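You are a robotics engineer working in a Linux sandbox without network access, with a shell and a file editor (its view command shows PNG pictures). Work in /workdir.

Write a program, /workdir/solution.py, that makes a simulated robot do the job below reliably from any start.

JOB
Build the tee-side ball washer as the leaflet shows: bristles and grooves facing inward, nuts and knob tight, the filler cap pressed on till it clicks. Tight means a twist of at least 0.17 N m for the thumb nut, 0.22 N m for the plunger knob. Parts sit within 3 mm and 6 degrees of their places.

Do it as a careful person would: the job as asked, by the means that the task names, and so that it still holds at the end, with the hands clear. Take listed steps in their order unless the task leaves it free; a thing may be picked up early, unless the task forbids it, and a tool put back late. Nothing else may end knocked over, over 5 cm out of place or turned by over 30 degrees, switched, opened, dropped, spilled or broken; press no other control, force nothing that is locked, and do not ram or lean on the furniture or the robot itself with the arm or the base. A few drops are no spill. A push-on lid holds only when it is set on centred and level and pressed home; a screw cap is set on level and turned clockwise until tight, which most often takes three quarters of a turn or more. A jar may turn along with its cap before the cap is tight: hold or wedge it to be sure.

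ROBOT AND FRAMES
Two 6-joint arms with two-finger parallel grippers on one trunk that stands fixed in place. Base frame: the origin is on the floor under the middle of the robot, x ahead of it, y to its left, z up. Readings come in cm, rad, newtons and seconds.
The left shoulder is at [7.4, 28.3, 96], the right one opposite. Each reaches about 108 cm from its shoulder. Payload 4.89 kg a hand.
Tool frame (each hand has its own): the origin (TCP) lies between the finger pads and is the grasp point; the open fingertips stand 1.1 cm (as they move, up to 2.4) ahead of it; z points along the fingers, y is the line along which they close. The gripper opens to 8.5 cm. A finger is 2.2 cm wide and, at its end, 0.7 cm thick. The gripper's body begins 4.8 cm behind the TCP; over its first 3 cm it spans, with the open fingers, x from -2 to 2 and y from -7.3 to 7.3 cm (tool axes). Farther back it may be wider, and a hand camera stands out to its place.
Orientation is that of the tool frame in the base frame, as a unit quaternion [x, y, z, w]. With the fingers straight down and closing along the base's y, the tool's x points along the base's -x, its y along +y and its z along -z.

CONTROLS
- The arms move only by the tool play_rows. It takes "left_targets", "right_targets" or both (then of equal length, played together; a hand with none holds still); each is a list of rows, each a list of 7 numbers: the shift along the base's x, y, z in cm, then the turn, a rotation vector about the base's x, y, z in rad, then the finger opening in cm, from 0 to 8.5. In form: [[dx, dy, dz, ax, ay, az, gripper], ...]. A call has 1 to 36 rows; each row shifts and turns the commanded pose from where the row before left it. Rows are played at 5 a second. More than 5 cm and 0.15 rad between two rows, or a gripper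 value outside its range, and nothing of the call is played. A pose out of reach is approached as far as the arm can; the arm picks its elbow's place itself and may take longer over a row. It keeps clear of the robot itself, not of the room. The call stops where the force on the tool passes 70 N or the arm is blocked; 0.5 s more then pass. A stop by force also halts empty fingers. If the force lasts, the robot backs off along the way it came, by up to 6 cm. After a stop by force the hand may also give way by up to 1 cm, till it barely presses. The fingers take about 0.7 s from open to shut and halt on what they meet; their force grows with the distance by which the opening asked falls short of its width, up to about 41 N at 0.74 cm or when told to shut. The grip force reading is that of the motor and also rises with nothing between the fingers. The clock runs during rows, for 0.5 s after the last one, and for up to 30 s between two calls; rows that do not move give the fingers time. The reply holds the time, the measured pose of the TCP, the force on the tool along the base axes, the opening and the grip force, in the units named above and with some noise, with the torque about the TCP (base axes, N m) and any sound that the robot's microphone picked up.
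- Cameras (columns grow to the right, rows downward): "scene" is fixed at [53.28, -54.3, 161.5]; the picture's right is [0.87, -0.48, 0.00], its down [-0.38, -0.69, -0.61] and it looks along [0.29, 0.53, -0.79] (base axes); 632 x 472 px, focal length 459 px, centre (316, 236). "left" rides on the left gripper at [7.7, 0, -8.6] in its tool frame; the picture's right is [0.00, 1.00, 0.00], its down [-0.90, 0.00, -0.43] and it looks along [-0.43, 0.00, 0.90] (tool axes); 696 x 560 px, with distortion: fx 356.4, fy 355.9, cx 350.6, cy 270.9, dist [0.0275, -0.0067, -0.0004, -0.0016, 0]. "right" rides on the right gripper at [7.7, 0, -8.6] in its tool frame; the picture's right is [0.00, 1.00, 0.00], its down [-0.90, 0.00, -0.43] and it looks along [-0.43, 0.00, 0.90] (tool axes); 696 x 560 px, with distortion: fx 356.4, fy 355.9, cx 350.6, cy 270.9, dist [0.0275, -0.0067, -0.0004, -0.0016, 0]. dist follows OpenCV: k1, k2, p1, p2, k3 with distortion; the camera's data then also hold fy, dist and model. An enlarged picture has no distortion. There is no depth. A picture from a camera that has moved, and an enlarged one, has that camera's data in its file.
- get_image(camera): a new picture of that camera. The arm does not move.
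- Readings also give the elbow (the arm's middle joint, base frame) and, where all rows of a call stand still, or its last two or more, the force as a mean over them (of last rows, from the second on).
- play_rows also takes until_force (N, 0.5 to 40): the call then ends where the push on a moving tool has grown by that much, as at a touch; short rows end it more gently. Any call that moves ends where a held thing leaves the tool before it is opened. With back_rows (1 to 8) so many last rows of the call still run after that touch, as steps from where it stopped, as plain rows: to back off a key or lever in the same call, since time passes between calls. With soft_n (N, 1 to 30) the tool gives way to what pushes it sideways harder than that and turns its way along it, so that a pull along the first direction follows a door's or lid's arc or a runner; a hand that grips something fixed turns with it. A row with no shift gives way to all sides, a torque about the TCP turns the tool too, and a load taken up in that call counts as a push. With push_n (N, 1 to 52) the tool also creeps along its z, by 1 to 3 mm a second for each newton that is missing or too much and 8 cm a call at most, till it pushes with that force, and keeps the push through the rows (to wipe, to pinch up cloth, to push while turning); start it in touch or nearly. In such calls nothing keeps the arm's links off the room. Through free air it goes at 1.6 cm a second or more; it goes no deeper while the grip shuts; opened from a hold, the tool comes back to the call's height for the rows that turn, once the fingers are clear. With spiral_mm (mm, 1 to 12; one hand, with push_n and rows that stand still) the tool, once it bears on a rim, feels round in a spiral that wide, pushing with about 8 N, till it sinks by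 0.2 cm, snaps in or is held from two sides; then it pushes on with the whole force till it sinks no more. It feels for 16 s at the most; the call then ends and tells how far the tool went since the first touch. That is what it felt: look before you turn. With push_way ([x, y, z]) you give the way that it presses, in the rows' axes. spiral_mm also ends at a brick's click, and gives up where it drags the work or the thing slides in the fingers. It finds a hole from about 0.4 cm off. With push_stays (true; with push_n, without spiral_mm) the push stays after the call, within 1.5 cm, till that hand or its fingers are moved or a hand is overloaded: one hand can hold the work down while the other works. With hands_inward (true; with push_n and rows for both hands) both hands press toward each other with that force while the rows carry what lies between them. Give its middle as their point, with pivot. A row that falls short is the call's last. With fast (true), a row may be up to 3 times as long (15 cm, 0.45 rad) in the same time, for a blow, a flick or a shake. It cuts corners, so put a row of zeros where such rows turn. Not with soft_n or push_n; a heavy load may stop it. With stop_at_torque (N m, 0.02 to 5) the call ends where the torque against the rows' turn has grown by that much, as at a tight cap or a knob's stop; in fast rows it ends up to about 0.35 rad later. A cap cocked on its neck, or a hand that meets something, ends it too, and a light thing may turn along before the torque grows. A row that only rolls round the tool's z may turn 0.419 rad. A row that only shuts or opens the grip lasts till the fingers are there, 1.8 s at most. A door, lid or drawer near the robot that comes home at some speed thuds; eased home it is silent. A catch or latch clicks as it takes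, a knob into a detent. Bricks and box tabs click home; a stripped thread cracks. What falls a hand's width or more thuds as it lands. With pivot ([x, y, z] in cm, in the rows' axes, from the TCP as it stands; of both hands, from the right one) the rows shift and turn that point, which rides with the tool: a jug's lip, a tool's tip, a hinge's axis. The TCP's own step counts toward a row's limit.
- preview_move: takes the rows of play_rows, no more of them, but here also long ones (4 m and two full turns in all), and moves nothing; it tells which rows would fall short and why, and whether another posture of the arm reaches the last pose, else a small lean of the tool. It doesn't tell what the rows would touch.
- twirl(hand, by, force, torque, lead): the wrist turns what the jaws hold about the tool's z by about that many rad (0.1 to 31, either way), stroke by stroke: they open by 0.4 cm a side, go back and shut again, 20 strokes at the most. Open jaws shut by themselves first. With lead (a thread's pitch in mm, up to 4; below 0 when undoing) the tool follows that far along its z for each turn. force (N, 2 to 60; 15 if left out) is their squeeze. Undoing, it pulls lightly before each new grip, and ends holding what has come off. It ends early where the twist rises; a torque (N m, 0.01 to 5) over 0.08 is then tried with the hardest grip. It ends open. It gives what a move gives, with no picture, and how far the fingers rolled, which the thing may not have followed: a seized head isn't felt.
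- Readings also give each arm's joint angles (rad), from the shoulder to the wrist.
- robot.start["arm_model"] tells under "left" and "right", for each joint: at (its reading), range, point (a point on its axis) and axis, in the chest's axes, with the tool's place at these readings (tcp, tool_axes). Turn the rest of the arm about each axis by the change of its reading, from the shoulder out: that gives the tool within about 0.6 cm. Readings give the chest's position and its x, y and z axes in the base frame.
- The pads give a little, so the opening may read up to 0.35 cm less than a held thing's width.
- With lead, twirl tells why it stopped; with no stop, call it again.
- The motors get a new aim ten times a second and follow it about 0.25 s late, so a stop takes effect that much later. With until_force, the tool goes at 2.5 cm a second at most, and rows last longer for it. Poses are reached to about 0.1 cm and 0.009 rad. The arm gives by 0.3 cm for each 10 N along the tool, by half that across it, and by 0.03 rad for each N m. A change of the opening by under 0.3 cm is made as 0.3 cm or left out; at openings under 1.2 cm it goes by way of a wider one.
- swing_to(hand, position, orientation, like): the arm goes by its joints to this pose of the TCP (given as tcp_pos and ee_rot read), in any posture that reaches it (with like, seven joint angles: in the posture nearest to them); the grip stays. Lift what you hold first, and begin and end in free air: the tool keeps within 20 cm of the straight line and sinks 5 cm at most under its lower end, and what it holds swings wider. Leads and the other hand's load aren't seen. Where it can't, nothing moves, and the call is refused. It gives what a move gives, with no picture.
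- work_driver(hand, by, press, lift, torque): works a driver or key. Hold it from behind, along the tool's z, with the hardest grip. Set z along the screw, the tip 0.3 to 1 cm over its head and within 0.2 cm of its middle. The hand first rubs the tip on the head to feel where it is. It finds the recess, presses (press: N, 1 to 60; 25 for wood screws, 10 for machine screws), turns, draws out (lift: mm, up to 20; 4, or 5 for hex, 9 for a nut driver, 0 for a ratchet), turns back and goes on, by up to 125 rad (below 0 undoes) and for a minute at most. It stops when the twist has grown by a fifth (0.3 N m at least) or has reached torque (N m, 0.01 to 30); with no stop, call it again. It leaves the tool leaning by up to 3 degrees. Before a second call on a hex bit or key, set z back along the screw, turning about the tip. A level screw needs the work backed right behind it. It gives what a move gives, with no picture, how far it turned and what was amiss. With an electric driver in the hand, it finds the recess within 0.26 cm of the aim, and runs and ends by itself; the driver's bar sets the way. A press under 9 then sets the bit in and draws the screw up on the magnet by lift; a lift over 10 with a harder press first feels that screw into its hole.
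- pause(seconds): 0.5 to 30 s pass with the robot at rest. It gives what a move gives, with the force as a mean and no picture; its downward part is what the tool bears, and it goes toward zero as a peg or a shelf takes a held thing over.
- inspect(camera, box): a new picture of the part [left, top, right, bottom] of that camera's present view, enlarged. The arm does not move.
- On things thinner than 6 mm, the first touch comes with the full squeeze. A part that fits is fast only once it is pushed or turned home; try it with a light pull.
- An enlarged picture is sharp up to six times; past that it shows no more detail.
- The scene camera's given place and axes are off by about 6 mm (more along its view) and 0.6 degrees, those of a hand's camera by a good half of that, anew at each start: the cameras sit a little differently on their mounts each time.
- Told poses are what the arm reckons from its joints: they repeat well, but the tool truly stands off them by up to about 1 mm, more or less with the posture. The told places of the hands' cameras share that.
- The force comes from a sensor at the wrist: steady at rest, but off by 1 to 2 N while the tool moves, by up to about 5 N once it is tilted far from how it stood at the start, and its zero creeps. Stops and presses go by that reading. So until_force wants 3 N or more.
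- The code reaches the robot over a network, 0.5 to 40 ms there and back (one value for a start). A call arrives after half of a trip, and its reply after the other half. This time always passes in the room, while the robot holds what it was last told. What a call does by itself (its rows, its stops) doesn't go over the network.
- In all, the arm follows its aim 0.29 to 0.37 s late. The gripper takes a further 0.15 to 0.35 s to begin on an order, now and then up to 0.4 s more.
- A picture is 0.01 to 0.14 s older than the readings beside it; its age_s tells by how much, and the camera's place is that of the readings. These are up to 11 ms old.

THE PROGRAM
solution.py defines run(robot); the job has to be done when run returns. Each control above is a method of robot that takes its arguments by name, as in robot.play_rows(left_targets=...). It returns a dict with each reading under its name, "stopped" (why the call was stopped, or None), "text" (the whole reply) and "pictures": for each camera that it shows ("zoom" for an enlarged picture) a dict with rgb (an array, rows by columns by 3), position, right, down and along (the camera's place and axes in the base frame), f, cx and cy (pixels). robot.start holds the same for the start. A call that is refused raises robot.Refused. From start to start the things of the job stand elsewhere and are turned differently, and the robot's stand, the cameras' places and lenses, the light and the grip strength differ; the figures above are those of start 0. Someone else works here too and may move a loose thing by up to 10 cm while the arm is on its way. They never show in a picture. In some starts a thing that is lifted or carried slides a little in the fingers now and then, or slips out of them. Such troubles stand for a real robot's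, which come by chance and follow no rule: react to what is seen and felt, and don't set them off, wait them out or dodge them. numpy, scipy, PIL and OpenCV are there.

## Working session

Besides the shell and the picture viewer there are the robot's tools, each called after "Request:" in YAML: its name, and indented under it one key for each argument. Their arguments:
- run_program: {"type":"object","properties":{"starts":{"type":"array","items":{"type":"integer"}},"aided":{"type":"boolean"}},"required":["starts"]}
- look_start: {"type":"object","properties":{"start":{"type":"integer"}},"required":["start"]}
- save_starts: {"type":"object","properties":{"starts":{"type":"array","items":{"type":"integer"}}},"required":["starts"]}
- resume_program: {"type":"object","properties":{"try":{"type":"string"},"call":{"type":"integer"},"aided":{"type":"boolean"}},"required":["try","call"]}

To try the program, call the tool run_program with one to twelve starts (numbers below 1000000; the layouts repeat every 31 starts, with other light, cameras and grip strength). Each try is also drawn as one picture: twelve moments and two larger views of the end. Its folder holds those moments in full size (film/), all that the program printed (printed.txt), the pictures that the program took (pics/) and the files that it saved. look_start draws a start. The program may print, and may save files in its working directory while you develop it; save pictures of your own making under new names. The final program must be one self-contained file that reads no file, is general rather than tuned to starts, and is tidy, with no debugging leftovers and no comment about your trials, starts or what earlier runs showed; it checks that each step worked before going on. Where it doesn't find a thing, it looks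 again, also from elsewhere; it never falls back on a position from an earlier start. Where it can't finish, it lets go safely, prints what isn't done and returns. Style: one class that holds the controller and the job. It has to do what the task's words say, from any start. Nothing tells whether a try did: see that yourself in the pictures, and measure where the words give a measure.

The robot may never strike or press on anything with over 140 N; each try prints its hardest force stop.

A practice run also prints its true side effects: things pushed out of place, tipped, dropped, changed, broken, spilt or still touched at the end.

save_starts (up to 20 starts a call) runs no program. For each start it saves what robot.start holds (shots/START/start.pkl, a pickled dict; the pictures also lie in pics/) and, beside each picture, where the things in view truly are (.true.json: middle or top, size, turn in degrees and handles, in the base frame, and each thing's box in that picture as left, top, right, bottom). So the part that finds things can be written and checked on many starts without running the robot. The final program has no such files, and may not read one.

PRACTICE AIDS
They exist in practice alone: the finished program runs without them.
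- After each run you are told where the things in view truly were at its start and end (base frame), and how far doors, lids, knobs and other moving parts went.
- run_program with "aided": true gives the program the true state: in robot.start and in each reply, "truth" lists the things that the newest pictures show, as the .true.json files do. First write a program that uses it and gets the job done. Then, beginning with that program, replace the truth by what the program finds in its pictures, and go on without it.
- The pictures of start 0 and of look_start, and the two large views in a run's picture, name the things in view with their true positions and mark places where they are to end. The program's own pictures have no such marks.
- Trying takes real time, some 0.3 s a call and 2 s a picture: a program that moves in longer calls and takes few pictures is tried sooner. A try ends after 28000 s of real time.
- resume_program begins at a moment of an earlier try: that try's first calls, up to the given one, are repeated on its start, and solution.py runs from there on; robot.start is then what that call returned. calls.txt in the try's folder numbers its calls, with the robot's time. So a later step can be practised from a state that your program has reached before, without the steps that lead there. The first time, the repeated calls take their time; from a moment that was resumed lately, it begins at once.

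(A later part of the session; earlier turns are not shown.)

```bash
cd /workdir && cat src/b_vision.py src/c_find.py
```

```text
# ---------------------------------------------------------------- pictures

ON_BENCH = (1, 1, 1e-4, 1e-5, 1e-5, 0.1)        # the spread of a thing that stands level on the bench
SWELL = 0.012                                   # how far outlines may seem to lie outside or inside
FINE = (0.25, 0.15, 0.1, 0.07, 0.05, 0.04)      # how far from the model an edge is sought, round by round


def make_view(picture, mount):
    """A picture with its camera; mount.error is that camera's correction."""
    axes = np.array([picture['right'], picture['down'], picture['along']], float).T
    levels = [np.asarray(picture['rgb'], np.float32)]
    for _ in range(4):
        levels.append(cv2.pyrDown(levels[-1]))
    return Record(levels=levels, told=pose(picture['position'], Rotation.from_matrix(axes).as_matrix()),
                  mount=mount, f=np.array([picture['f'], picture.get('fy', picture['f'])], float),
                  centre=np.array([picture['cx'], picture['cy']]) - 0.5,
                  size=np.array(levels[0].shape[1::-1]), hidden=[], colours=None)


def camera_of(view):
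    return view.told @ view.mount.error


def project(view, points):
    C = camera_of(view)
    q = (np.asarray(points, float) - C[:3, 3]) @ C[:3, :3]
    return q[..., :2] / np.maximum(q[..., 2:], 0.1) * view.f + view.centre


def rays(view, pixels):
    n = (np.asarray(pixels, float) - view.centre) / view.f
    return unit(np.concatenate([n, np.ones_like(n[..., :1])], -1) @ camera_of(view)[:3, :3].T)


def at_height(view, pixels, z):
    eye, d = camera_of(view)[:3, 3], rays(view, pixels)
    return eye + d * (z - eye[2]) / np.minimum(d[..., 2:], -1e-3)


def sample(image, pixels):
    pixels = np.asarray(pixels, np.float32)
    return cv2.remap(image, pixels[..., 0], pixels[..., 1], cv2.INTER_LINEAR, borderMode=cv2.BORDER_REPLICATE)


def in_picture(view, pixels, border=3):
    return ((pixels > border) & (pixels < view.size - 1 - border)).all(-1)


def screened(points, eye, bodies):
    """Which points are hidden from the eye by the bodies: (solids, pose, margin) each."""
    hidden = np.zeros(len(points), bool)
    for solids, T, margin in bodies:
        start = (points - T[:3, 3]) @ T[:3, :3]
        way = (eye - T[:3, 3]) @ T[:3, :3] - start
        along = unit(way)
        for solid in solids:
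            to = solid.middle - start
            aside = (to * to).sum(1) - np.maximum((to * along).sum(1), 0) ** 2
            near = np.flatnonzero((aside < (solid.radius + margin) ** 2) & ~hidden)
            if len(near):
                outside = start[near] @ solid.planes[:, :3].T + solid.planes[:, 3] - margin
                rate = way[near] @ solid.planes[:, :3].T
                cut = -outside / np.where(abs(rate) < 1e-9, 1e-9, rate)
                enter = np.where(rate <= -1e-9, cut, 0).max(1).clip(0)
                leave = np.where(rate > -1e-9, cut, 1).min(1).clip(None, 1)
                hidden[near[enter < leave]] = True
    return hidden


def visible_edges(view, kind, T, others):
    """The model's edge samples that show in a view, and which of them are outlines."""
    shape, eye = MODELS[kind], camera_of(view)[:3, 3]
    edges = shape.edges
    to_eye = apply(inverse(T), eye) - edges[:, 0]
    front_1, front_2 = (to_eye * edges[:, 2]).sum(1) > 0, (to_eye * edges[:, 3]).sum(1) > 0
    outline = front_1 != front_2
    keep = outline | (front_1 & ((edges[:, 2] * edges[:, 3]).sum(1) < 0.6))
    edges, outline = edges[keep], outline[keep]
    points = apply(T, edges[:, 0])
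    keep = in_picture(view, project(view, points))
    bodies = [(shape.solids, T, -0.025)] + view.hidden + [(MODELS[o.kind].solids, o.pose, 0.03) for o in others]
    keep[keep] = ~screened(points[keep], eye, bodies)
    return edges[keep], outline[keep]


def find_edges(view, points, directions, reach):
    """The strongest near edge across each sample: its pixel, its normal and its strength."""
    pixels = project(view, points)
    along = unit(project(view, points + 0.01 * directions) - pixels)
    normal = along[:, ::-1] * (-1, 1)
    scale = view.f[0] / np.linalg.norm(points.mean(0) - camera_of(view)[:3, 3])
    reach = max(reach * scale, 2.0)
    octave = int(np.clip(np.log2(reach / 4), 0, 4))
    step = 0.5 * 2 ** octave
    count = int(reach / step) + 4
    across = np.arange(-count, count + 1) * step
    line = pixels[:, None] + across[None, :, None] * normal[:, None]
    profile = sum(sample(view.levels[octave], (line + k * step * along[:, None]) / 2 ** octave)
                  for k in (-3, 0, 3)) / 3
    slope = np.linalg.norm(gaussian_filter1d(profile, 1.4, axis=1, order=1), axis=2)
    peak = np.zeros_like(slope, bool)
    peak[:, 1:-1] = (slope[:, 1:-1] >= slope[:, :-2]) & (slope[:, 1:-1] > slope[:, 2:])
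    merit = np.sqrt(slope) * peak * np.exp(-0.5 * (across / reach) ** 2) * (abs(across) <= reach)
    best, rows = merit.argmax(1).clip(1, len(across) - 2), np.arange(len(points))
    a, b, c = (slope[rows, best + k] for k in (-1, 0, 1))
    offset = across[best] + step * np.clip(0.5 * (a - c) / (a - 2 * b + c - 1e-9), -1, 1)
    return pixels + offset[:, None] * normal, along, b * (merit[rows, best] > 0), 1 / scale


def fit(views, kind, T, spread, reaches, others=(), axes=np.eye(3), pivot=None, mount=None):
    """Fits a model's edges to the views.

    spread tells how far the pose may be off: three shifts and three turns, in the given axes and about
    the pivot. With a mount, that camera's correction is fitted too. The result has the pose, the share
    of the model's edges that were found, and their number.
    """
    T = T.copy()
    centre = MODELS[kind].middle if pivot is None else apply(inverse(T), pivot)
    stiffness = 1 / np.square(np.r_[spread, SWELL, [0.4] * 3, [0.008] * 3][:13 if mount else 7])
    gone = np.zeros(len(stiffness))
    for reach in reaches:
        about, slopes, gaps, noise, strong, chosen = apply(T, centre), [], [], [], [], []
        for view in views:
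            edges, outline = visible_edges(view, kind, T, others)
            if reach > 0.08:
                edges, outline = edges[outline], outline[outline]
            if len(edges) < 4:
                continue
            points, C = apply(T, edges[:, 0]), camera_of(view)
            pixels, along, strength, pixel_size = find_edges(view, points, edges[:, 1] @ T[:3, :3].T, reach)
            normal = unit(np.cross(rays(view, pixels), rays(view, pixels + along)))
            outward = np.sign(((edges[:, 2] + edges[:, 3]) @ T[:3, :3].T * normal).sum(1)) * outline
            slope = [normal @ axes, np.cross(points - about, normal) @ axes, outward[:, None]]
            if mount:
                slope += [-normal @ C[:3, :3], -np.cross(points - C[:3, 3], normal) @ C[:3, :3]]
            slopes.append(np.hstack(slope))
            gaps.append(((points - C[:3, 3]) * normal).sum(1))
            noise.append(np.full(len(points), 0.012 + 0.5 * pixel_size))
            strong.append(strength > 1.3)
            chosen.append(outline)
        if not slopes:
            return Record(pose=T, found=0.0, count=0, gap=1.0, evidence=0.0, creases=0.0)
        slopes, gaps, noise, strong, chosen = map(np.concatenate, (slopes, gaps, noise, strong, chosen))
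        width, step = np.maximum(noise, reach / 4), np.zeros(len(gone))
        for _ in range(8):
            weight = strong * np.where(chosen, 1, 0.5) / (width ** 2 + (gaps + slopes @ step) ** 2) / 4
            step = -np.linalg.solve((slopes.T * weight) @ slopes + np.diag(stiffness),
                                    (slopes.T * weight) @ gaps + stiffness * gone)
        gone += step
        gone[6] = 0
        T = shifted(turned(T, axes @ step[3:6], about), axes @ step[:3])
        if mount:
            mount.error = mount.error @ pose(step[7:10], step[10:])
    left = abs(gaps + slopes @ step)
    hit = strong & (left < 1.6 * noise)
    return Record(pose=T, found=float(hit[chosen].mean()) if chosen.any() else 0.0, count=int(chosen.sum()),
                  evidence=float((np.where(chosen, 1, 0.5) * (hit - 0.5)).sum() / len(views) / 60),
                  creases=float(hit[~chosen].mean()) if (~chosen).any() else 0.0,
                  gap=float(np.median(left[strong])) if strong.any() else 1.0)


# ---------------------------------------------------------------- finding things

BENCH_COLOUR = np.array([78.0, 92.0, 112.0])


def ramp(value, start, end):
    return np.clip((value - start) / (end - start), 0, 1)


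def bench_colour(view):
    """The colour that the bench has in a wide view."""
    grid = np.stack(np.meshgrid(np.arange(64.0, 100), np.arange(-45.0, 50), BENCH), -1).reshape(-1, 3)
    pixels = project(view, grid)
    colours = sample(view.levels[1], pixels[in_picture(view, pixels)][None] / 2)[0]
    colour = np.median(colours, 0)
    for _ in range(3):
        off = np.log((colours + 8) / (colour + 8))
        colour = np.median(colours[np.ptp(off, axis=1) < np.percentile(np.ptp(off, axis=1), 60)], 0)
    return colour


def colours_of(view):
    """For each colour, how much each pixel has of it."""
    if view.colours is None:
        image = cv2.GaussianBlur(view.levels[0], (0, 0), 0.9) * (BENCH_COLOUR / view.mount.bench) + 8
        r, g, b = np.log(image).astype(np.float32).transpose(2, 0, 1)
        red, blue, light = r - g, b - (r + g) / 2, np.maximum(np.maximum(r, g), b) - np.float32(np.log(120))
        green = ramp(red + 0.65 * blue, -0.1, -0.2) * ramp(blue, -0.35, -0.2) * ramp(red, -0.15, -0.25)
        scarlet = ramp(red + 0.3 * blue, 0.17, 0.3)
        warm = ramp(blue, 0.02, -0.1) * (1 - scarlet) * (1 - green)
        gold = np.maximum(ramp(red + 0.33 * blue, -0.01, -0.07) * ramp(blue, -0.08, -0.2), ramp(blue, -0.55, -0.75))
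        plain = (1 - green) * (1 - scarlet) * (1 - warm)
        black = plain * ramp(light + 3 * blue, 0.12, -0.18) * ramp(light, -0.15, -0.35)
        white = (1 - green) * (1 - scarlet) * ramp(light - 2 * blue.clip(0), 0.0, 0.2) * ramp(blue, -0.2, -0.1) \
            * ramp(red, 0.07, 0.02)
        deep_blue = ramp(blue, 0.38, 0.5)
        view.colours = dict(green=green, red=scarlet, gold=warm * gold, black=black,
                            wood=warm * (1 - gold) * (1 - white), white=white, blue=deep_blue,
                            bench=plain * (1 - black) * (1 - white) * (1 - deep_blue) * ramp(blue, 0.08, 0.14))
    return view.colours


def paint(canvas, to_pixels, solids, T, value=1):
    for solid in solids:
        outline = cv2.convexHull((to_pixels(apply(T, solid.corners)) * 16).astype(np.int32))
        cv2.fillConvexPoly(canvas, outline, value, cv2.LINE_8, 4)
    return canvas


def blocked(view, others=()):
    """The pixels that the fingers or the other things take up."""
    canvas = np.zeros(view.size[::-1], np.uint8)
    for solids, T, _ in view.hidden + [(MODELS[o.kind].solids, o.pose, 0) for o in others]:
        if (apply(inverse(camera_of(view)) @ T, solids[0].corners)[:, 2] > 0.5).all():
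            paint(canvas, lambda points: project(view, points).clip(-2000, 2000), solids, T)
    return cv2.dilate(canvas, np.ones((3, 3))) > 0


def contrast_template(mask, rim):
    """Weights that give the mean inside a mask less the mean in a band around it."""
    band = cv2.dilate(mask, cv2.getStructuringElement(cv2.MORPH_ELLIPSE, (2 * rim + 1,) * 2)) - mask
    return (mask / max(mask.sum(), 1) - band / max(band.sum(), 1)).astype(np.float32)


CELL, CORNER, CELLS = 0.2, np.array([48.0, -80.0]), (380, 800)      # the plan: rows along x, columns along y


def cell_place(cells):
    return CORNER + CELL * np.asarray(cells, float)


def place_cell(points):
    return ((np.asarray(points)[..., :2] - CORNER) / CELL).round().astype(int).clip(0, np.array(CELLS) - 1)


def plan_map(views, colour, z, others=()):
    """The bench from above: how much of a colour the views see at height z."""
    total, count = np.zeros(CELLS, np.float32), np.zeros(CELLS, np.float32)
    for view in views:
        C = camera_of(view)
        lens = np.array([[view.f[0], 0, view.centre[0]], [0, view.f[1], view.centre[1]], [0, 0, 1]])
        H = lens @ C[:3, :3].T @ np.array([CELL * Y, CELL * X, (*CORNER, z) - C[:3, 3]]).T
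        free = (~blocked(view, others)).astype(np.float32)
        layers = np.dstack([colours_of(view)[colour] * free, free])
        layers = cv2.warpPerspective(layers.astype(np.float32), H, CELLS[::-1],
                                     flags=cv2.INTER_LINEAR | cv2.WARP_INVERSE_MAP)
        total += layers[..., 0]
        count += layers[..., 1]
    return total / np.maximum(count, 0.5)


def largest_region(mask):
    """The convex hull of the largest patch of a mask, as a mask."""
    contours = cv2.findContours(mask.astype(np.uint8), cv2.RETR_EXTERNAL, cv2.CHAIN_APPROX_SIMPLE)[0]
    region = np.zeros(mask.shape, np.uint8)
    if contours:
        cv2.fillConvexPoly(region, cv2.convexHull(max(contours, key=cv2.contourArea)), 1)
    return region > 0


def morph(mask, operation, size):
    shape = cv2.getStructuringElement(cv2.MORPH_ELLIPSE, (int(size / CELL) | 1,) * 2)
    return cv2.morphologyEx(mask.astype(np.uint8), operation, shape) > 0


def surroundings(views, others):
    """The usable bench top, the wall to its left, and points on the leaflet and the low wooden stands."""
    plan = plan_map(views, 'bench', BENCH, others)
    plain = plan > 0.7
    (x0, y0), (x1, y1) = place_cell((68, -45)), place_cell((100, 50))
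    faint = np.flatnonzero(morph((plan[x0:x1] > 0.3).mean(0, keepdims=True) > 0.3, cv2.MORPH_OPEN, 2.0))
    wall = max(NEAREST_WALL, cell_place((0, faint.max(initial=0)))[1] + 5.5)
    rows = np.flatnonzero(morph(plain[:, y0:y1].mean(1, keepdims=True) > 0.3, cv2.MORPH_OPEN, 2.0))
    columns = np.flatnonzero(morph(plain[x0:x1].mean(0, keepdims=True) > 0.7, cv2.MORPH_OPEN, 2.0))
    bench = np.zeros(CELLS, bool)
    bench[rows.min(initial=x0):rows.max(initial=x1), columns.min(initial=y0):columns.max(initial=y1)] = True
    white = (plan_map(views, 'white', BENCH, others) > 0.45) & bench
    white[:place_cell((92, 0))[0]] = False
    leaflet = largest_region(morph(white, cv2.MORPH_CLOSE, 2.0))
    columns = np.flatnonzero(leaflet.any(0))[::4]
    foot = ring(cell_place(np.c_[leaflet.argmax(0)[columns], columns]), BENCH)
    bench &= ~np.maximum.accumulate(leaflet, 0)
    wood = (plan_map(views, 'wood', BENCH + 1, others) > 0.55) & morph(bench, cv2.MORPH_ERODE, 1.5)
    wood = morph(wood, cv2.MORPH_OPEN, 0.6)
    count, labels = cv2.connectedComponents(wood.astype(np.uint8))
    wood &= (np.bincount(labels.ravel(), minlength=count) * CELL ** 2 > 2.0)[labels]
    board = largest_region(morph(wood, cv2.MORPH_OPEN, 4.0))
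    if board.any():
        corners = cv2.boxPoints(cv2.minAreaRect(cv2.findNonZero(board.astype(np.uint8))))
        board = cv2.fillConvexPoly(np.zeros(CELLS, np.uint8), corners.round().astype(np.int32), 1) > 0
    cloud = [foot + (0.3 * h, 0, h) for h in np.arange(0, 32.0, 0.8)]
    for mask, height in ((board, 1.0), (wood & ~morph(board, cv2.MORPH_DILATE, 1.5), 1.2)):
        cells = np.argwhere(mask)
        rim = ~morph(mask, cv2.MORPH_ERODE, 0.6)[mask]
        cloud.append(ring(cell_place(cells[rim | (cells % 2 == 0).all(1)]), BENCH + height))
        cloud.append(ring(cell_place(cells[rim]), BENCH + height / 2))
    return Record(top=bench, wall=wall, cloud=np.concatenate(cloud))


def coloured(kind):
    return [solid for solid in MODELS[kind].solids if solid.colour == PARTS[kind].colour]


def resting(kind, rotation, at):
    """The pose of a thing that lies on the bench, turned so, with its middle over a place."""
    shape = MODELS[kind]
    T = pose(turn=rotation[:3, :3])
    return shifted(T, np.r_[at[:2] - apply(T, shape.middle)[:2], BENCH - apply(T, shape.corners)[:, 2].min()])


def sightings(views, kind, area, others=()):
    """Likely poses of a kind of thing in the wide views, each with a score, the best first."""
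    part, shape = PARTS[kind], MODELS[kind]
    plan = plan_map(views, part.colour, BENCH + part.seen_at, others)
    size = int((shape.radius + 1.5) / CELL)
    best, poses, which = np.full(CELLS, -1, np.float32), [], np.zeros(CELLS, int)
    for degrees in [0] if part.round else range(0, 360 if kind == 'rack' else 180, 6):
        poses.append(resting(kind, level(0, 0, 0, degrees) @ part.rests[0], np.zeros(2)))
        tops = [s for s in coloured(kind) if apply(poses[-1], s.corners)[:, 2].max() > BENCH + part.seen_at - 1.5]
        mask = paint(np.zeros((2 * size + 1,) * 2, np.uint8), lambda p: p[:, 1::-1] / CELL + size, tops, poses[-1])
        score = cv2.filter2D(plan, -1, contrast_template(mask, 4))
        which[score > best], best = len(poses) - 1, np.maximum(best, score)
    best[~area] = -1
    found = []
    while len(found) < 8 and best.max() > 0.15:
        cell = np.unravel_index(best.argmax(), CELLS)
        found.append((float(best[cell]), shifted(poses[which[cell]], (*cell_place(cell), 0))))
        cv2.circle(best, (int(cell[1]), int(cell[0])), int(min(4, 1.6 * np.median(shape.half)) / CELL), -1, -1)
    return found


def silhouette_search(views, kind, near, slack, rotations, heights, others):
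    """For each rotation, the pose near a place at which the thing's outline best fits its colour."""
    shape, solids = MODELS[kind], coloured(kind)
    cell = max(shape.radius / 28, 0.07)
    rim = max(2, int(0.45 / cell))
    size = int(1.25 * shape.radius / cell) + rim + 1
    span = np.arange(-slack, slack + 1e-6, max(cell, slack / 14))
    grid = np.stack(np.meshgrid(near[0] + span, near[1] + span, heights), -1).reshape(-1, 3)
    middle, crops = grid.mean(0), []
    for view in views:
        centre = project(view, middle)
        scale = cell * view.f[0] / (apply(inverse(camera_of(view)), middle)[2])
        if scale <= 0 or not in_picture(view, centre, -10):
            continue
        shifts = ((project(view, grid) - centre) / scale).round().astype(int)
        reach = abs(shifts).max()
        amount = np.where(blocked(view, others), 0.4, colours_of(view)[PARTS[kind].colour]).astype(np.float32)
        warp = np.c_[np.eye(2) * scale, centre - (size + reach) * scale]
        crop = cv2.warpAffine(cv2.GaussianBlur(amount, (0, 0), 0.4 * scale), warp, (2 * (size + reach) + 1,) * 2,
                              flags=cv2.INTER_LINEAR | cv2.WARP_INVERSE_MAP, borderValue=0.4)
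        crops.append((view, centre, scale, crop, shifts + reach))
    found = []
    for R in rotations if crops else ():
        T, score = shifted(R, middle - apply(R, shape.middle)), 0
        for view, centre, scale, crop, shifts in crops:
            mask = np.zeros((2 * size + 1,) * 2, np.uint8)
            to_eye = apply(inverse(T), camera_of(view)[:3, 3]) - solids[0].middle
            before = [s for s in shape.solids if not s.colour and (s.middle - solids[0].middle)[1] * to_eye[1] > 0]
            for group, value in ((solids, 1), (before, 0)):
                paint(mask, lambda p: (project(view, p) - centre) / scale + size, group, T, value)
            match = cv2.matchTemplate(crop, contrast_template(mask, rim), cv2.TM_CCORR)
            score = score + match[shifts[:, 1], shifts[:, 0]] / len(crops)
        bottom = grid[:, 2] - middle[2] + apply(T, shape.corners)[:, 2].min()
        score = score - 0.5 * (BENCH - 0.15 - bottom).clip(0)
        found.append((float(score.max()), shifted(T, grid[score.argmax()] - middle)))
    return sorted(found, key=lambda item: -item[0])


def attitudes(kind, sort):
    """Groups of rotations for a thing that lies 'flat', is 'leaning' or has 'tumbled' anyhow."""
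    part = PARTS[kind]
    turns = [level(0, 0, 0, degrees) for degrees in range(0, 360, 15 if part.round else 5)]
    if sort == 'flat':
        return [distinct(kind, [turn @ rest for turn in turns]) for rest in part.rests]
    if sort == 'leaning':
        return [distinct(kind, [turn @ lean @ rest for lean in part.leans for turn in turns])
                for rest in part.rests if part.leans]
    k = np.arange(260) + 0.5
    rise, heading = 1 - k / 130, k * np.pi * (3 - np.sqrt(5))
    axes = np.c_[np.sqrt(1 - rise ** 2)[:, None] * np.c_[np.cos(heading), np.sin(heading)], rise]
    return [[pose(turn=swing(Z, axis)) @ turn for axis in axes for turn in turns[::99 if part.round else 4]]]


def same_colour(kind, things):
    return [thing for thing in things if PARTS[thing.kind].colour == PARTS[kind].colour]


def recognise(views, kind, guess, slack, others, sorts, hints=()):
    """The pose of a loose thing near a guess, from two or more views; None if it isn't there."""
    part, shape = PARTS[kind], MODELS[kind]
    near, anywhere, results = apply(guess, shape.middle), 'tumbled' in sorts, []
    body = np.concatenate([solid.corners for solid in coloured(kind)])

    def refine(T, overlap, tilt, reaches):
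        result = fit(views, kind, T, (0.5, 0.5, 0.5, tilt, tilt, max(tilt, 0.15)), reaches + FINE, others)
        sunk = max(0.0, BENCH - 0.08 - apply(result.pose, shape.corners)[:, 2].min())
        result.merit = result.evidence - sunk + 0.3 * overlap + 0.05 * (tilt < 0.01) - 9 * (result.count < 15)
        result.overlap = overlap
        results.append(result)
        return result.pose

    for sort in sorts:
        found, chosen = [], []
        for rotations in attitudes(kind, sort):
            lift = [apply(resting(kind, R, near), shape.middle)[2] for R in rotations[::3]]
            heights = near[2] + np.linspace(-slack, slack, 13) if anywhere else np.arange(min(lift), max(lift) + 1.3, 0.25)
            found += silhouette_search(views, kind, near, slack, rotations, heights,
                                       same_colour(kind, others) if anywhere else others)
        for overlap, T in sorted(found, key=lambda item: -item[0]):
            if overlap > 0.25 and len(chosen) < 2 * len(sorts) - 1 and all(apart(kind, T, U) > 12 for _, U in chosen):
                chosen.append((overlap, T))
        for overlap, T in chosen:
            for twin in part.twins:
                start = T @ turned(np.eye(4), twin, (body.min(0) + body.max(0)) / 2)
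                refine(start, overlap, 0.15, (0.35,))
                if sort == 'tumbled':
                    refine(start, overlap, 0.3, (0.9, 0.7, 0.5, 0.35))
                elif len(sorts) > 1 and sort == 'flat':
                    refine(refine(start, overlap, 1e-4, (0.7, 0.5, 0.35)), overlap, 0.15, ())
        for T in hints if sort == 'flat' else ():
            refine(T, chosen[0][0] if chosen else 0.3, 0.005, (0.35,))
        best = max(results, key=lambda result: result.merit, default=None)
        if best and best.found > 0.85 and best.overlap > 0.55 and not anywhere:
            break
    return best if best and best.found > 0.6 and best.count >= 15 else None


def colour_share(view, kind, T, others):
    """How much of what should show of a thing has its colour."""
    points = apply(T, np.concatenate([skin(solid, 0.2) for solid in coloured(kind)]))
    bodies = [(MODELS[kind].solids, T, -0.04)] + view.hidden + [(MODELS[o.kind].solids, o.pose, 0.03) for o in others]
    points = points[in_picture(view, project(view, points))][:30000]
    pixels = project(view, points[~screened(points, camera_of(view)[:3, 3], bodies)])
    return float(sample(colours_of(view)[PARTS[kind].colour], pixels[None]).mean()) if len(pixels) else 0.0


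def glimpses(views, kind, at, area, others):
    """Points in the space around a place where the views agree on a thing's colour, the likeliest first."""
    step, span = 0.5, np.arange(-17, 17, 0.5)
    grid = np.stack(np.meshgrid(at[0] + span, at[1] + span, BENCH + np.arange(0.25, 20, step), indexing='ij'), -1)
    points, votes = grid.reshape(len(span) ** 2, -1, 3), []
    for view in views:
        pixels = project(view, points)
        masked = sample(blocked(view, same_colour(kind, others)).astype(np.float32), pixels) > 0
        amount = sample(colours_of(view)[PARTS[kind].colour], pixels)
        votes.append((np.sign(amount - 0.4) * (in_picture(view, pixels) & ~masked)).ravel())
    points, votes = points.reshape(-1, 3), np.array(votes)
    agreed = ((votes > 0).sum(0) >= 2) & area[tuple(place_cell(points).T)]
    bodies = [(MODELS[o.kind].solids, o.pose, 0.1) for o in others]
    for view, vote in zip(views, votes):
        vote[agreed] *= ~screened(points[agreed], camera_of(view)[:3, 3], bodies)
    agreed &= ((votes > 0).sum(0) >= 2) & (votes >= 0).all(0)
    labels = label(agreed.reshape(grid.shape[:3]), np.ones((3, 3, 3)))[0].ravel()
    bulk = sum(ConvexHull(solid.corners).volume for solid in coloured(kind))
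    misfit = abs(np.log((np.bincount(labels)[1:] * step ** 3) / (1.5 * bulk)))
    return [points[labels == k + 1].mean(0) for k in np.argsort(misfit) if misfit[k] < 2.5]


def settled(kind, T):
    """A measured pose, made exact where the thing lies flat on the bench or on the board."""
    shape = MODELS[kind]
    up = max((*T[:3, :3].T, *-T[:3, :3].T), key=lambda axis: axis[2])
    flat = turned(T, swing(up, Z), apply(T, shape.middle))
    height = apply(flat, shape.corners)[:, 2].min() - BENCH
    if np.radians(angle(up, Z)) * shape.radius < 0.16 and abs(height - round(height)) < 0.22 and height < 1.5:
        return shifted(flat, Z * (round(height) - height))
    return T


def apart(kind, A, B):
    """The angle between two attitudes of a thing, not counting turns that leave its outline alike."""
    part = PARTS[kind]
    twins = [B[:3, :3] @ pose(turn=twin)[:3, :3] for twin in (*part.twins, *part.alike)]
    if part.round:
        return min(angle(A[:3, 2], R[:, 2]) for R in twins)
    return min(np.degrees(np.arccos(np.clip(((A[:3, :3] * R).sum() - 1) / 2, -1, 1))) for R in twins)


def distinct(kind, rotations):
    """The rotations without those that give the same outline as an earlier one."""
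    part, seen, kept = PARTS[kind], set(), []
    for R in rotations:
        forms = [R @ pose(turn=twin) for twin in (*part.twins, *part.alike)]
        keys = [tuple((form[:3, 2:3] if part.round else form[:3, :3]).round(2).ravel() + 0.0) for form in forms]
        if keys[0] not in seen:
            kept.append(R)
        seen.update(keys)
    return kept
```

```bash
cd /workdir && cat src/d_arm.py src/e_plan.py
```

```text
# ---------------------------------------------------------------- arm and gripper

CAMERA = frame((7.6, 0, -8.7), (-0.43, 0, 0.903), (-0.903, 0, -0.43))      # in the tool frame
TOOL_LENGTH, WRIST_LINK, SIDE_STEP = 24.2, 10.0, 13.4
STRETCH, ROLL = 80.6, 2.97                      # limits of shoulder-to-wrist distance and last joint
WIDE = 8.5


def posture(hand, at, z):
    """The wrist of an arm whose tool stands at a place and points along z."""
    wrist = at - TOOL_LENGTH * z
    d = wrist - hand.base
    heading = np.arctan2(d[1], d[0]) + hand.side * np.arcsin(min(1, SIDE_STEP / np.hypot(d[0], d[1])))
    ahead = np.array([np.cos(heading), np.sin(heading), 0])
    link = unit(np.cross(z, np.cross(Z, ahead)))
    heel = wrist - WRIST_LINK * link
    out = (heel - hand.base) @ ahead
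    return Record(wrist=wrist, heel=heel, link=link, ahead=ahead, stretch=np.hypot(out, heel[2] - hand.base[2]),
                  leftmost=max(hand.base[1] + out * ahead[1] + 7, wrist[1] + 8, at[1] + 11))


def roll_of(hand, T):
    link = posture(hand, T[:3, 3], T[:3, 2]).link
    return float(np.arctan2(np.cross(-link, T[:3, 0]) @ T[:3, 2], -link @ T[:3, 0]))


def rolled(hand, at, z, roll):
    """The tool pose at which the last joint stands at roll."""
    link = posture(hand, at, z).link
    return frame(at, z, np.sin(roll) * link - np.cos(roll) * np.cross(z, link))


def reaches(hand, T, spare=0.0):
    arm = posture(hand, T[:3, 3], T[:3, 2])
    return (24 < arm.stretch < STRETCH - spare and arm.leftmost < hand.wall - spare
            and abs(roll_of(hand, T)) < ROLL - 0.03 * spare and T[2, 2] < -0.3)


def fingertip(opening):
    """How far the fingertips stand ahead of the TCP."""
    return float(np.sqrt(5.75 ** 2 - (3.7 - (WIDE - opening) / 2) ** 2) - 3.3)


def gripper_boxes(*openings):
    """Boxes in the tool frame that hold the hand at and between these openings, and the room that each wants."""
    tip, inner, outer = max(map(fingertip, openings)), min(openings) / 2, max(openings) / 2
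    rows = [(-2.0, 2.0, -7.3, 7.3, -11.0, -7.0, 0.4), (-2.0, 2.0, -3.8, 3.8, -7.0, -5.2, 0.3),
            (-4.2, 4.2, -4.2, 4.2, -20.0, -10.8, 0.5), (2.0, 10.3, -1.8, 1.8, -12.0, -8.6, 0.5),
            (-5.7, -2.0, -2.5, 2.5, -12.4, -8.7, 0.5)]
    for x, thick, back, front, room in ((1.1, 0.7, tip - 0.6, tip, 0), (1.1, 1.3, tip - 4.3, tip - 0.6, 0),
                                        (1.9, 3.2, -7.0, tip - 4.0, 0.2)):
        rows += [(-x, x, inner, outer + thick, back, front, room), (-x, x, -outer - thick, -inner, back, front, room)]
    rows = np.array(rows)
    low, high = rows[:, 0:6:2], rows[:, 1:6:2]
    signs = np.array([(x, y, z) for x in (-1, 1) for y in (-1, 1) for z in (-1, 1)])
    middle, half = (low + high) / 2, (high - low) / 2
    return Record(middle=middle, half=half, room=rows[:, 6], corners=middle[:, None] + half[:, None] * signs)


def box_distance(points, middle, half):
    if not len(points):
        return 99.0
    out = abs(points - middle) - half
    return float((np.linalg.norm(out.clip(0), axis=1) + out.max(1).clip(None, 0)).min())


def clearance(hand, T, boxes, cloud, enough=3.0):
    """The room between the hand and the cloud, and between the hand and the bench."""
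    corners = apply(T, boxes.corners)
    arm = posture(hand, T[:3, 3], T[:3, 2])
    joints = np.array([arm.wrist, arm.heel])
    over_bench = min((corners[..., 2].min(1) - boxes.room).min(), joints[:, 2].min() - 8) - BENCH
    high = cloud[cloud[:, 2] > joints[:, 2].min() - 8 - enough]
    room = min([enough] + [box_distance(high, joint, 0) - 8 for joint in joints])
    low, top = corners.min((0, 1)) - enough, corners.max((0, 1)) + enough
    cloud = cloud[cloud[:, 2] > low[2]]
    local = apply(inverse(T), cloud[((cloud > low) & (cloud < top)).all(1)])
    for middle, half, wanted in zip(boxes.middle, boxes.half, boxes.room):
        near = local[abs(local[:, 2] - middle[2]) < half[2] + enough]
        room = min(room, box_distance(near, middle, half) - wanted)
    return room, over_bench


def load_clearance(kind, T, cloud, enough=3.0):
    """The room around a carried thing, the bench included."""
    shape = MODELS[kind]
    bottom = apply(T, shape.corners)[:, 2].min()
    near = apply(inverse(T), cloud[cloud[:, 2] > bottom - enough])
    return min(enough, bottom - BENCH, box_distance(near, shape.middle, shape.half))


def glide(hand, A, B, step=4.6, turn=0.14):
    """Poses from A to B, slower at both ends, with the last joint going the direct way."""
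    roll_a, roll_b = roll_of(hand, A), roll_of(hand, B)
    lean = swing(A[:3, 2], B[:3, 2])

    def between(s):
        z = pose(turn=lean * s)[:3, :3] @ A[:3, 2]
        return rolled(hand, A[:3, 3] + s * (B[:3, 3] - A[:3, 3]), z, roll_a + s * (roll_b - roll_a))

    probes = [between(s) for s in np.linspace(0, 1, 9)]
    fastest = 8 * max(np.linalg.norm(turn_between(a, b)) for a, b in zip(probes, probes[1:]))
    count = int(np.ceil(max(np.linalg.norm(B[:3, 3] - A[:3, 3]) / step, fastest / turn) - 0.02))
    if count <= 0:
        return []
    return [between(s) for s in (np.arange(count) + 0.5) / count] + [B]


def line(A, B, step=1.0, turn=0.1):
    """Evenly spaced poses along the straight way from A to B."""
    shift, rotation = B[:3, 3] - A[:3, 3], turn_between(A, B)
    count = max(1, int(np.ceil(max(np.linalg.norm(shift) / step, np.linalg.norm(rotation) / turn))))
    return [shifted(turned(A, rotation * s, A[:3, 3]), shift * s) for s in np.arange(1, count + 1) / count]


def drawn_in(hand, T):
    """The pose, moved toward the shoulder as far as needed to be within reach."""
    at, z, roll = T[:3, 3].copy(), T[:3, 2], roll_of(hand, T)
    for _ in range(40):
        arm = posture(hand, at, z)
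        if arm.stretch < STRETCH:
            break
        at -= 0.7 * arm.ahead
    return rolled(hand, at, z, roll)


# ---------------------------------------------------------------- grasps

def grasps(kind, T):
    """Tool poses that take a thing from above or aslant, each with its grip and a cost."""
    part, R = PARTS[kind], T[:3, :3]
    for hold in part.grips:
        at, tip = apply(T, hold.at), fingertip(hold.width)
        across = [R @ hold.across]
        if part.round:
            first = unit(np.cross(Z, R[:, 2])) if 3 < angle(R[:, 2], Z) < 177 else R[:, 1]
            across = [pose(turn=R[:, 2] * a)[:3, :3] @ first for a in np.radians(np.arange(0, 180, 15))]
        for y in across:
            if abs(y[2]) > 0.5:
                continue
            down = unit(y * y[2] - Z)
            square = [z for z in (R[:, 2], -R[:, 2]) if z[2] < -0.5 and abs(z @ y) < 0.1]
            slants = [pose(turn=y * a)[:3, :3] @ down for a in np.radians(np.arange(-64, 65, 8))]
            for z in square + [z for z in slants if all(angle(z, other) > 4 for other in square)]:
                G = frame(at, z, y)
                slope, steep = G[2, 0], -z[2]
                height = at[2] - BENCH - 0.07 - abs(y[2]) * (hold.width / 2 + 1.4)
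                asides = [0.0]
                if abs(slope) > 0.2:
                    asides.append(np.sign(slope) * max(0.0, 1.1 - min(height, 1.0) / (abs(slope) + steep)))
                for aside in set(asides):
                    deepest = min(hold.depth, (height - 1.1 * abs(slope) + aside * slope) / steep)
                    for depth in (deepest, deepest - 0.1, deepest - 0.25, deepest - 0.45):
                        if depth < min(0.3 * hold.depth, 0.18):
                            break
                        tool = shifted(G, z * (depth - tip) + G[:3, 0] * aside)
                        cost = hold.cost + angle(z, -Z) / 20 + 2 * (1 - depth / hold.depth) + 0.5 * abs(aside)
                        for half_turn in (0, 180):
                            yield Record(tool=tool @ level(0, 0, 0, half_turn), hold=hold, cost=cost, aside=aside)


def forms(kind, T, step=15):
    """The poses that count as the same as T."""
    part, middle = PARTS[kind], MODELS[kind].middle
    if part.round:
        return [T @ level(0, 0, 0, degrees) for degrees in range(0, 360, step)]
    return [T] + [T @ turned(np.eye(4), turn, middle) for turn in part.alike]


def gripped(kind, T, hold):
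    """A thing's pose in the tool frame once the pads have centred and squared it."""
    at, across = apply(T, hold.at), T[:3, :3] @ hold.across
    if PARTS[kind].round:
        across = unit(Y - T[:3, 2] * T[1, 2])
    return shifted(turned(T, swing(across, Y * np.sign(across[1])), at), -Y * at[1])


def set_down_attitudes(kind, T, across):
    """The attitudes in which a held thing can be set down, each with a cost: upright is best."""
    part, axis = PARTS[kind], T[:3, 2]
    ups = [(Z, 0.0)] + [(-Z, 0.0 if any(abs(turn[2]) < 0.1 for turn in part.alike) else 14.0)]
    if part.round:
        sideways, rise = T[:3, :3].T @ unit(np.cross(across, axis)), part.rests[1][2, 2]
        ups += [(side * sideways * np.sqrt(1 - rise ** 2) + Z * rise, 6.0 if axis[2] < -0.5 else 12.0)
                for side in (1, -1)]
    elif part.lean > 50:
        ups = [(up, cost + 3.0) for up, cost in ups if not cost] + [(Y, 12.0), (-Y, 12.0)]
    for up, cost in ups:
        yield turned(T, swing(T[:3, :3] @ up, Z), T[:3, 3]), cost


def handy(hand, kind, rest, cloud):
    """Whether a thing that is to lie on its side could be taken again, aslant from its top end."""
    if abs(rest[2, 2]) > 0.5:
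        return True
    top = unit(rest[:3, 2] * (1, 1, 0))
    G = frame(apply(rest, PARTS[kind].grips[0].at) + 2 * (top + Z), -Z - 1.15 * top, np.cross(Z, top))
    return any(reaches(hand, T, 4.0) and clearance(hand, T, gripper_boxes(4.5), cloud)[0] > 0.8
               for T in (G, G @ level(0, 0, 0, 180)))


def jaw_room(hand, T, width, cloud, margins=(2.0, 1.2, 0.7)):
    """The best opening for fingers that stand around a thing, and what the lack of room costs; None if too tight."""
    best = None
    for margin in margins:
        opening = min(WIDE, width + margin)
        room, over_bench = clearance(hand, T, gripper_boxes(opening), cloud, 1.0)
        cost = 6 * max(0.0, 0.5 - room) + 0.4 * (margins[0] - margin)
        if room > 0.1 and over_bench > 0.04 and (best is None or cost < best.cost):
            best = Record(opening=opening, cost=cost)
        if room > 0.5:
            break
    return best


def way_in(hand, G, width, rise, cloud, rest):
    """The opening with which a hand can come to a grasp and lift from it, and its cost; None if it can't."""
    behind = [shifted(G, -back * G[:3, 2]) for back in (5, 2.5, 9)]
    lifted = shifted(G, Z * rise)
    if not all(reaches(hand, T, 0.4) for T in (G, lifted, behind[0])):
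        return None
    jaws = jaw_room(hand, G, width, cloud)
    if jaws and all(clearance(hand, T, gripper_boxes(opening), rest, 1.0)[0] > 0.1
                    for T, opening in [(lifted, width)] + [(T, jaws.opening) for T in behind]):
        return jaws
    return None


def picks(hands, thing, cloud, rest, failed, further_cost):
    """The best way to take a thing, unlike those that failed; further_cost plans what follows, within a budget."""
    best, rise = None, 5.0 if thing.state == 'racked' else 2.5
    options = list(grasps(thing.kind, thing.pose))
    for grasp in options:
        grasp.cost += 2.0 * sum(np.linalg.norm((T - grasp.tool)[:3, 3]) < 1.0 and (T * grasp.tool)[:3, :3].sum() > 2.85
                                for T in failed)
    for grasp in sorted(options, key=lambda grasp: grasp.cost):
        if best and grasp.cost > best.cost - 0.3:
            break
        G = grasp.tool
        for hand in hands:
            jaws = way_in(hand, G, grasp.hold.width, rise, cloud, rest)
            if jaws:
                in_hand = gripped(thing.kind, inverse(G) @ thing.pose, grasp.hold)
                cost = grasp.cost + 0.15 * abs(roll_of(hand, G)) + jaws.cost
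                further = further_cost(hand, in_hand, grasp, best.cost - 0.1 - cost if best else 99)
                if further and (best is None or cost + further.cost < best.cost):
                    best = Record(hand=hand, tool=G, hold=grasp.hold, opening=jaws.opening, rise=rise,
                                  cost=cost + further.cost)
    return best


def dragging(hands, thing, cloud, area):
    """The best way to draw a thing into the open with the shut fingers pressed on it."""
    shape, boxes = MODELS[thing.kind], gripper_boxes(0)
    own, middle = apply(thing.pose, shape.cloud), apply(thing.pose, shape.middle)
    at = own[np.argmax(own[:, 2] - np.linalg.norm((own - middle)[:, :2], axis=1))]
    high = cloud[cloud[:, 2] > own[:, 2].min() + 0.3]

    def room(shift):
        return box_distance(apply(inverse(shifted(thing.pose, shift)), high), shape.middle, shape.half)

    tools = []
    for lean in np.radians((0, 15, 30, 45)):
        for heading in range(0, 360, 30):
            for roll in range(0, 360, 90) if lean else (0,):
                R = level(0, 0, 0, heading) @ pose(turn=Y * (np.pi - lean)) @ level(0, 0, 0, roll)
                edge = np.r_[-np.sign(R[2, :2].round(2)) * (1.1, 0.7), fingertip(0)]
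                tools.append(shifted(R, at - apply(R, edge)))
    ways = [level(0, 0, 0, heading)[:3, 0] * length for heading in range(0, 360, 20) for length in (4, 8)]
    least = min(room(0), 0.8) - 0.15
    for way in sorted(ways, key=lambda way: 0.03 * (middle + way)[0] - min(room(way), 7)):
        if area[tuple(place_cell(middle + way))] and all(room(way * s) > least for s in np.linspace(0.1, 1, 10)):
            for G in tools:
                poses = [shifted(G, way * s) for s in (0, 0.5, 1)] + [shifted(G, -4 * G[:3, 2])]
                for hand in hands:
                    if all(reaches(hand, T, 0.4) and min(clearance(hand, T, boxes, cloud)) > 0.25 for T in poses):
                        return Record(hand=hand, tool=G, way=way)
    return None


def placing(hand, kind, in_hand, hold, seat, cloud, budget=99):
    """The best way to put a held part on its seat: the part's pose, and the height at which to let go."""
    part, best = PARTS[kind], None
    above = BENCH + part.entry - seat[2, 3] + 2.5
    for form in forms(kind, seat):
        P = form @ inverse(in_hand)
        lean = angle(P[:3, 2], -Z)
        if lean > part.lean + 4:
            continue
        cost = lean / 12 + 0.3 * abs(roll_of(hand, P))
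        if cost > budget or not reaches(hand, shifted(P, Z * above), 0.2):
            continue
        for height in np.arange(0, part.drop + 0.01, 0.25):
            jaws = jaw_room(hand, shifted(P, Z * height), hold.width, cloud, (0.7,))
            if jaws and cost + jaws.cost + height < budget:
                budget = cost + jaws.cost + height
                best = Record(seat=form, height=height, cost=budget)
            if cost + height > budget - 0.25:
                break
    return best


def parking(hand, kind, in_hand, hold, T, spots, cloud, budget=99):
    """The best way to set a held thing, now at T, down on one of the spots."""
    best = None
    for attitude, attitude_cost in set_down_attitudes(kind, T, (T @ inverse(in_hand))[:3, 1]):
        P = resting(kind, attitude, hand.base) @ inverse(in_hand)
        lift = max(0.0, 0.08 - clearance(hand, P, gripper_boxes(hold.width), cloud[:0])[1])
        if P[2, 2] > -0.35 or lift > 1.0:
            continue
        rests = [resting(kind, level(0, 0, 0, degrees) @ attitude, np.zeros(2)) for degrees in range(0, 360, 30)]
        for spot, spot_cost in spots:
            far = np.linalg.norm(spot - hand.base[:2])
            least = attitude_cost + spot_cost + 10 * lift + 0.15 * max(0.0, far - 72) * (attitude_cost > 0)
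            if least > budget - 0.2 or far > 89 + 20 * np.hypot(*P[:2, 2]):
                continue
            for rest in (shifted(rest, (*spot, 0)) for rest in rests):
                tool = shifted(rest, Z * lift) @ inverse(in_hand)
                cost = least + 0.2 * abs(roll_of(hand, tool))
                if cost < budget - 0.05 and reaches(hand, shifted(tool, Z * 5), 1.0) and handy(hand, kind, rest, cloud):
                    rooms = (jaw_room(hand, shifted(tool, Z * h), hold.width, cloud, (1.2,)) for h in (0, 5, 10))
                    if all(jaws and jaws.cost < 0.5 for jaws in rooms):
                        best, budget = Record(rest=rest, lift=lift, cost=cost), cost
    return best


def footprint(T, to, margin):
    """The part of the bench that the tub sweeps when it is drawn to a place, with a margin at that end."""
    start, end = (apply(T, ring(oblong(7.5 + m, 6.0 + m, 1.0 + m), 0))[:, :2] for m in (0.6, margin))
    way = to - T[:2, 3]
    cells = place_cell(np.r_[start + unit(way) * 1.2, end + way])[:, ::-1]
    return cv2.fillConvexPoly(np.zeros(CELLS, np.uint8), cv2.convexHull(cells.astype(np.int32)), 1) > 0
```

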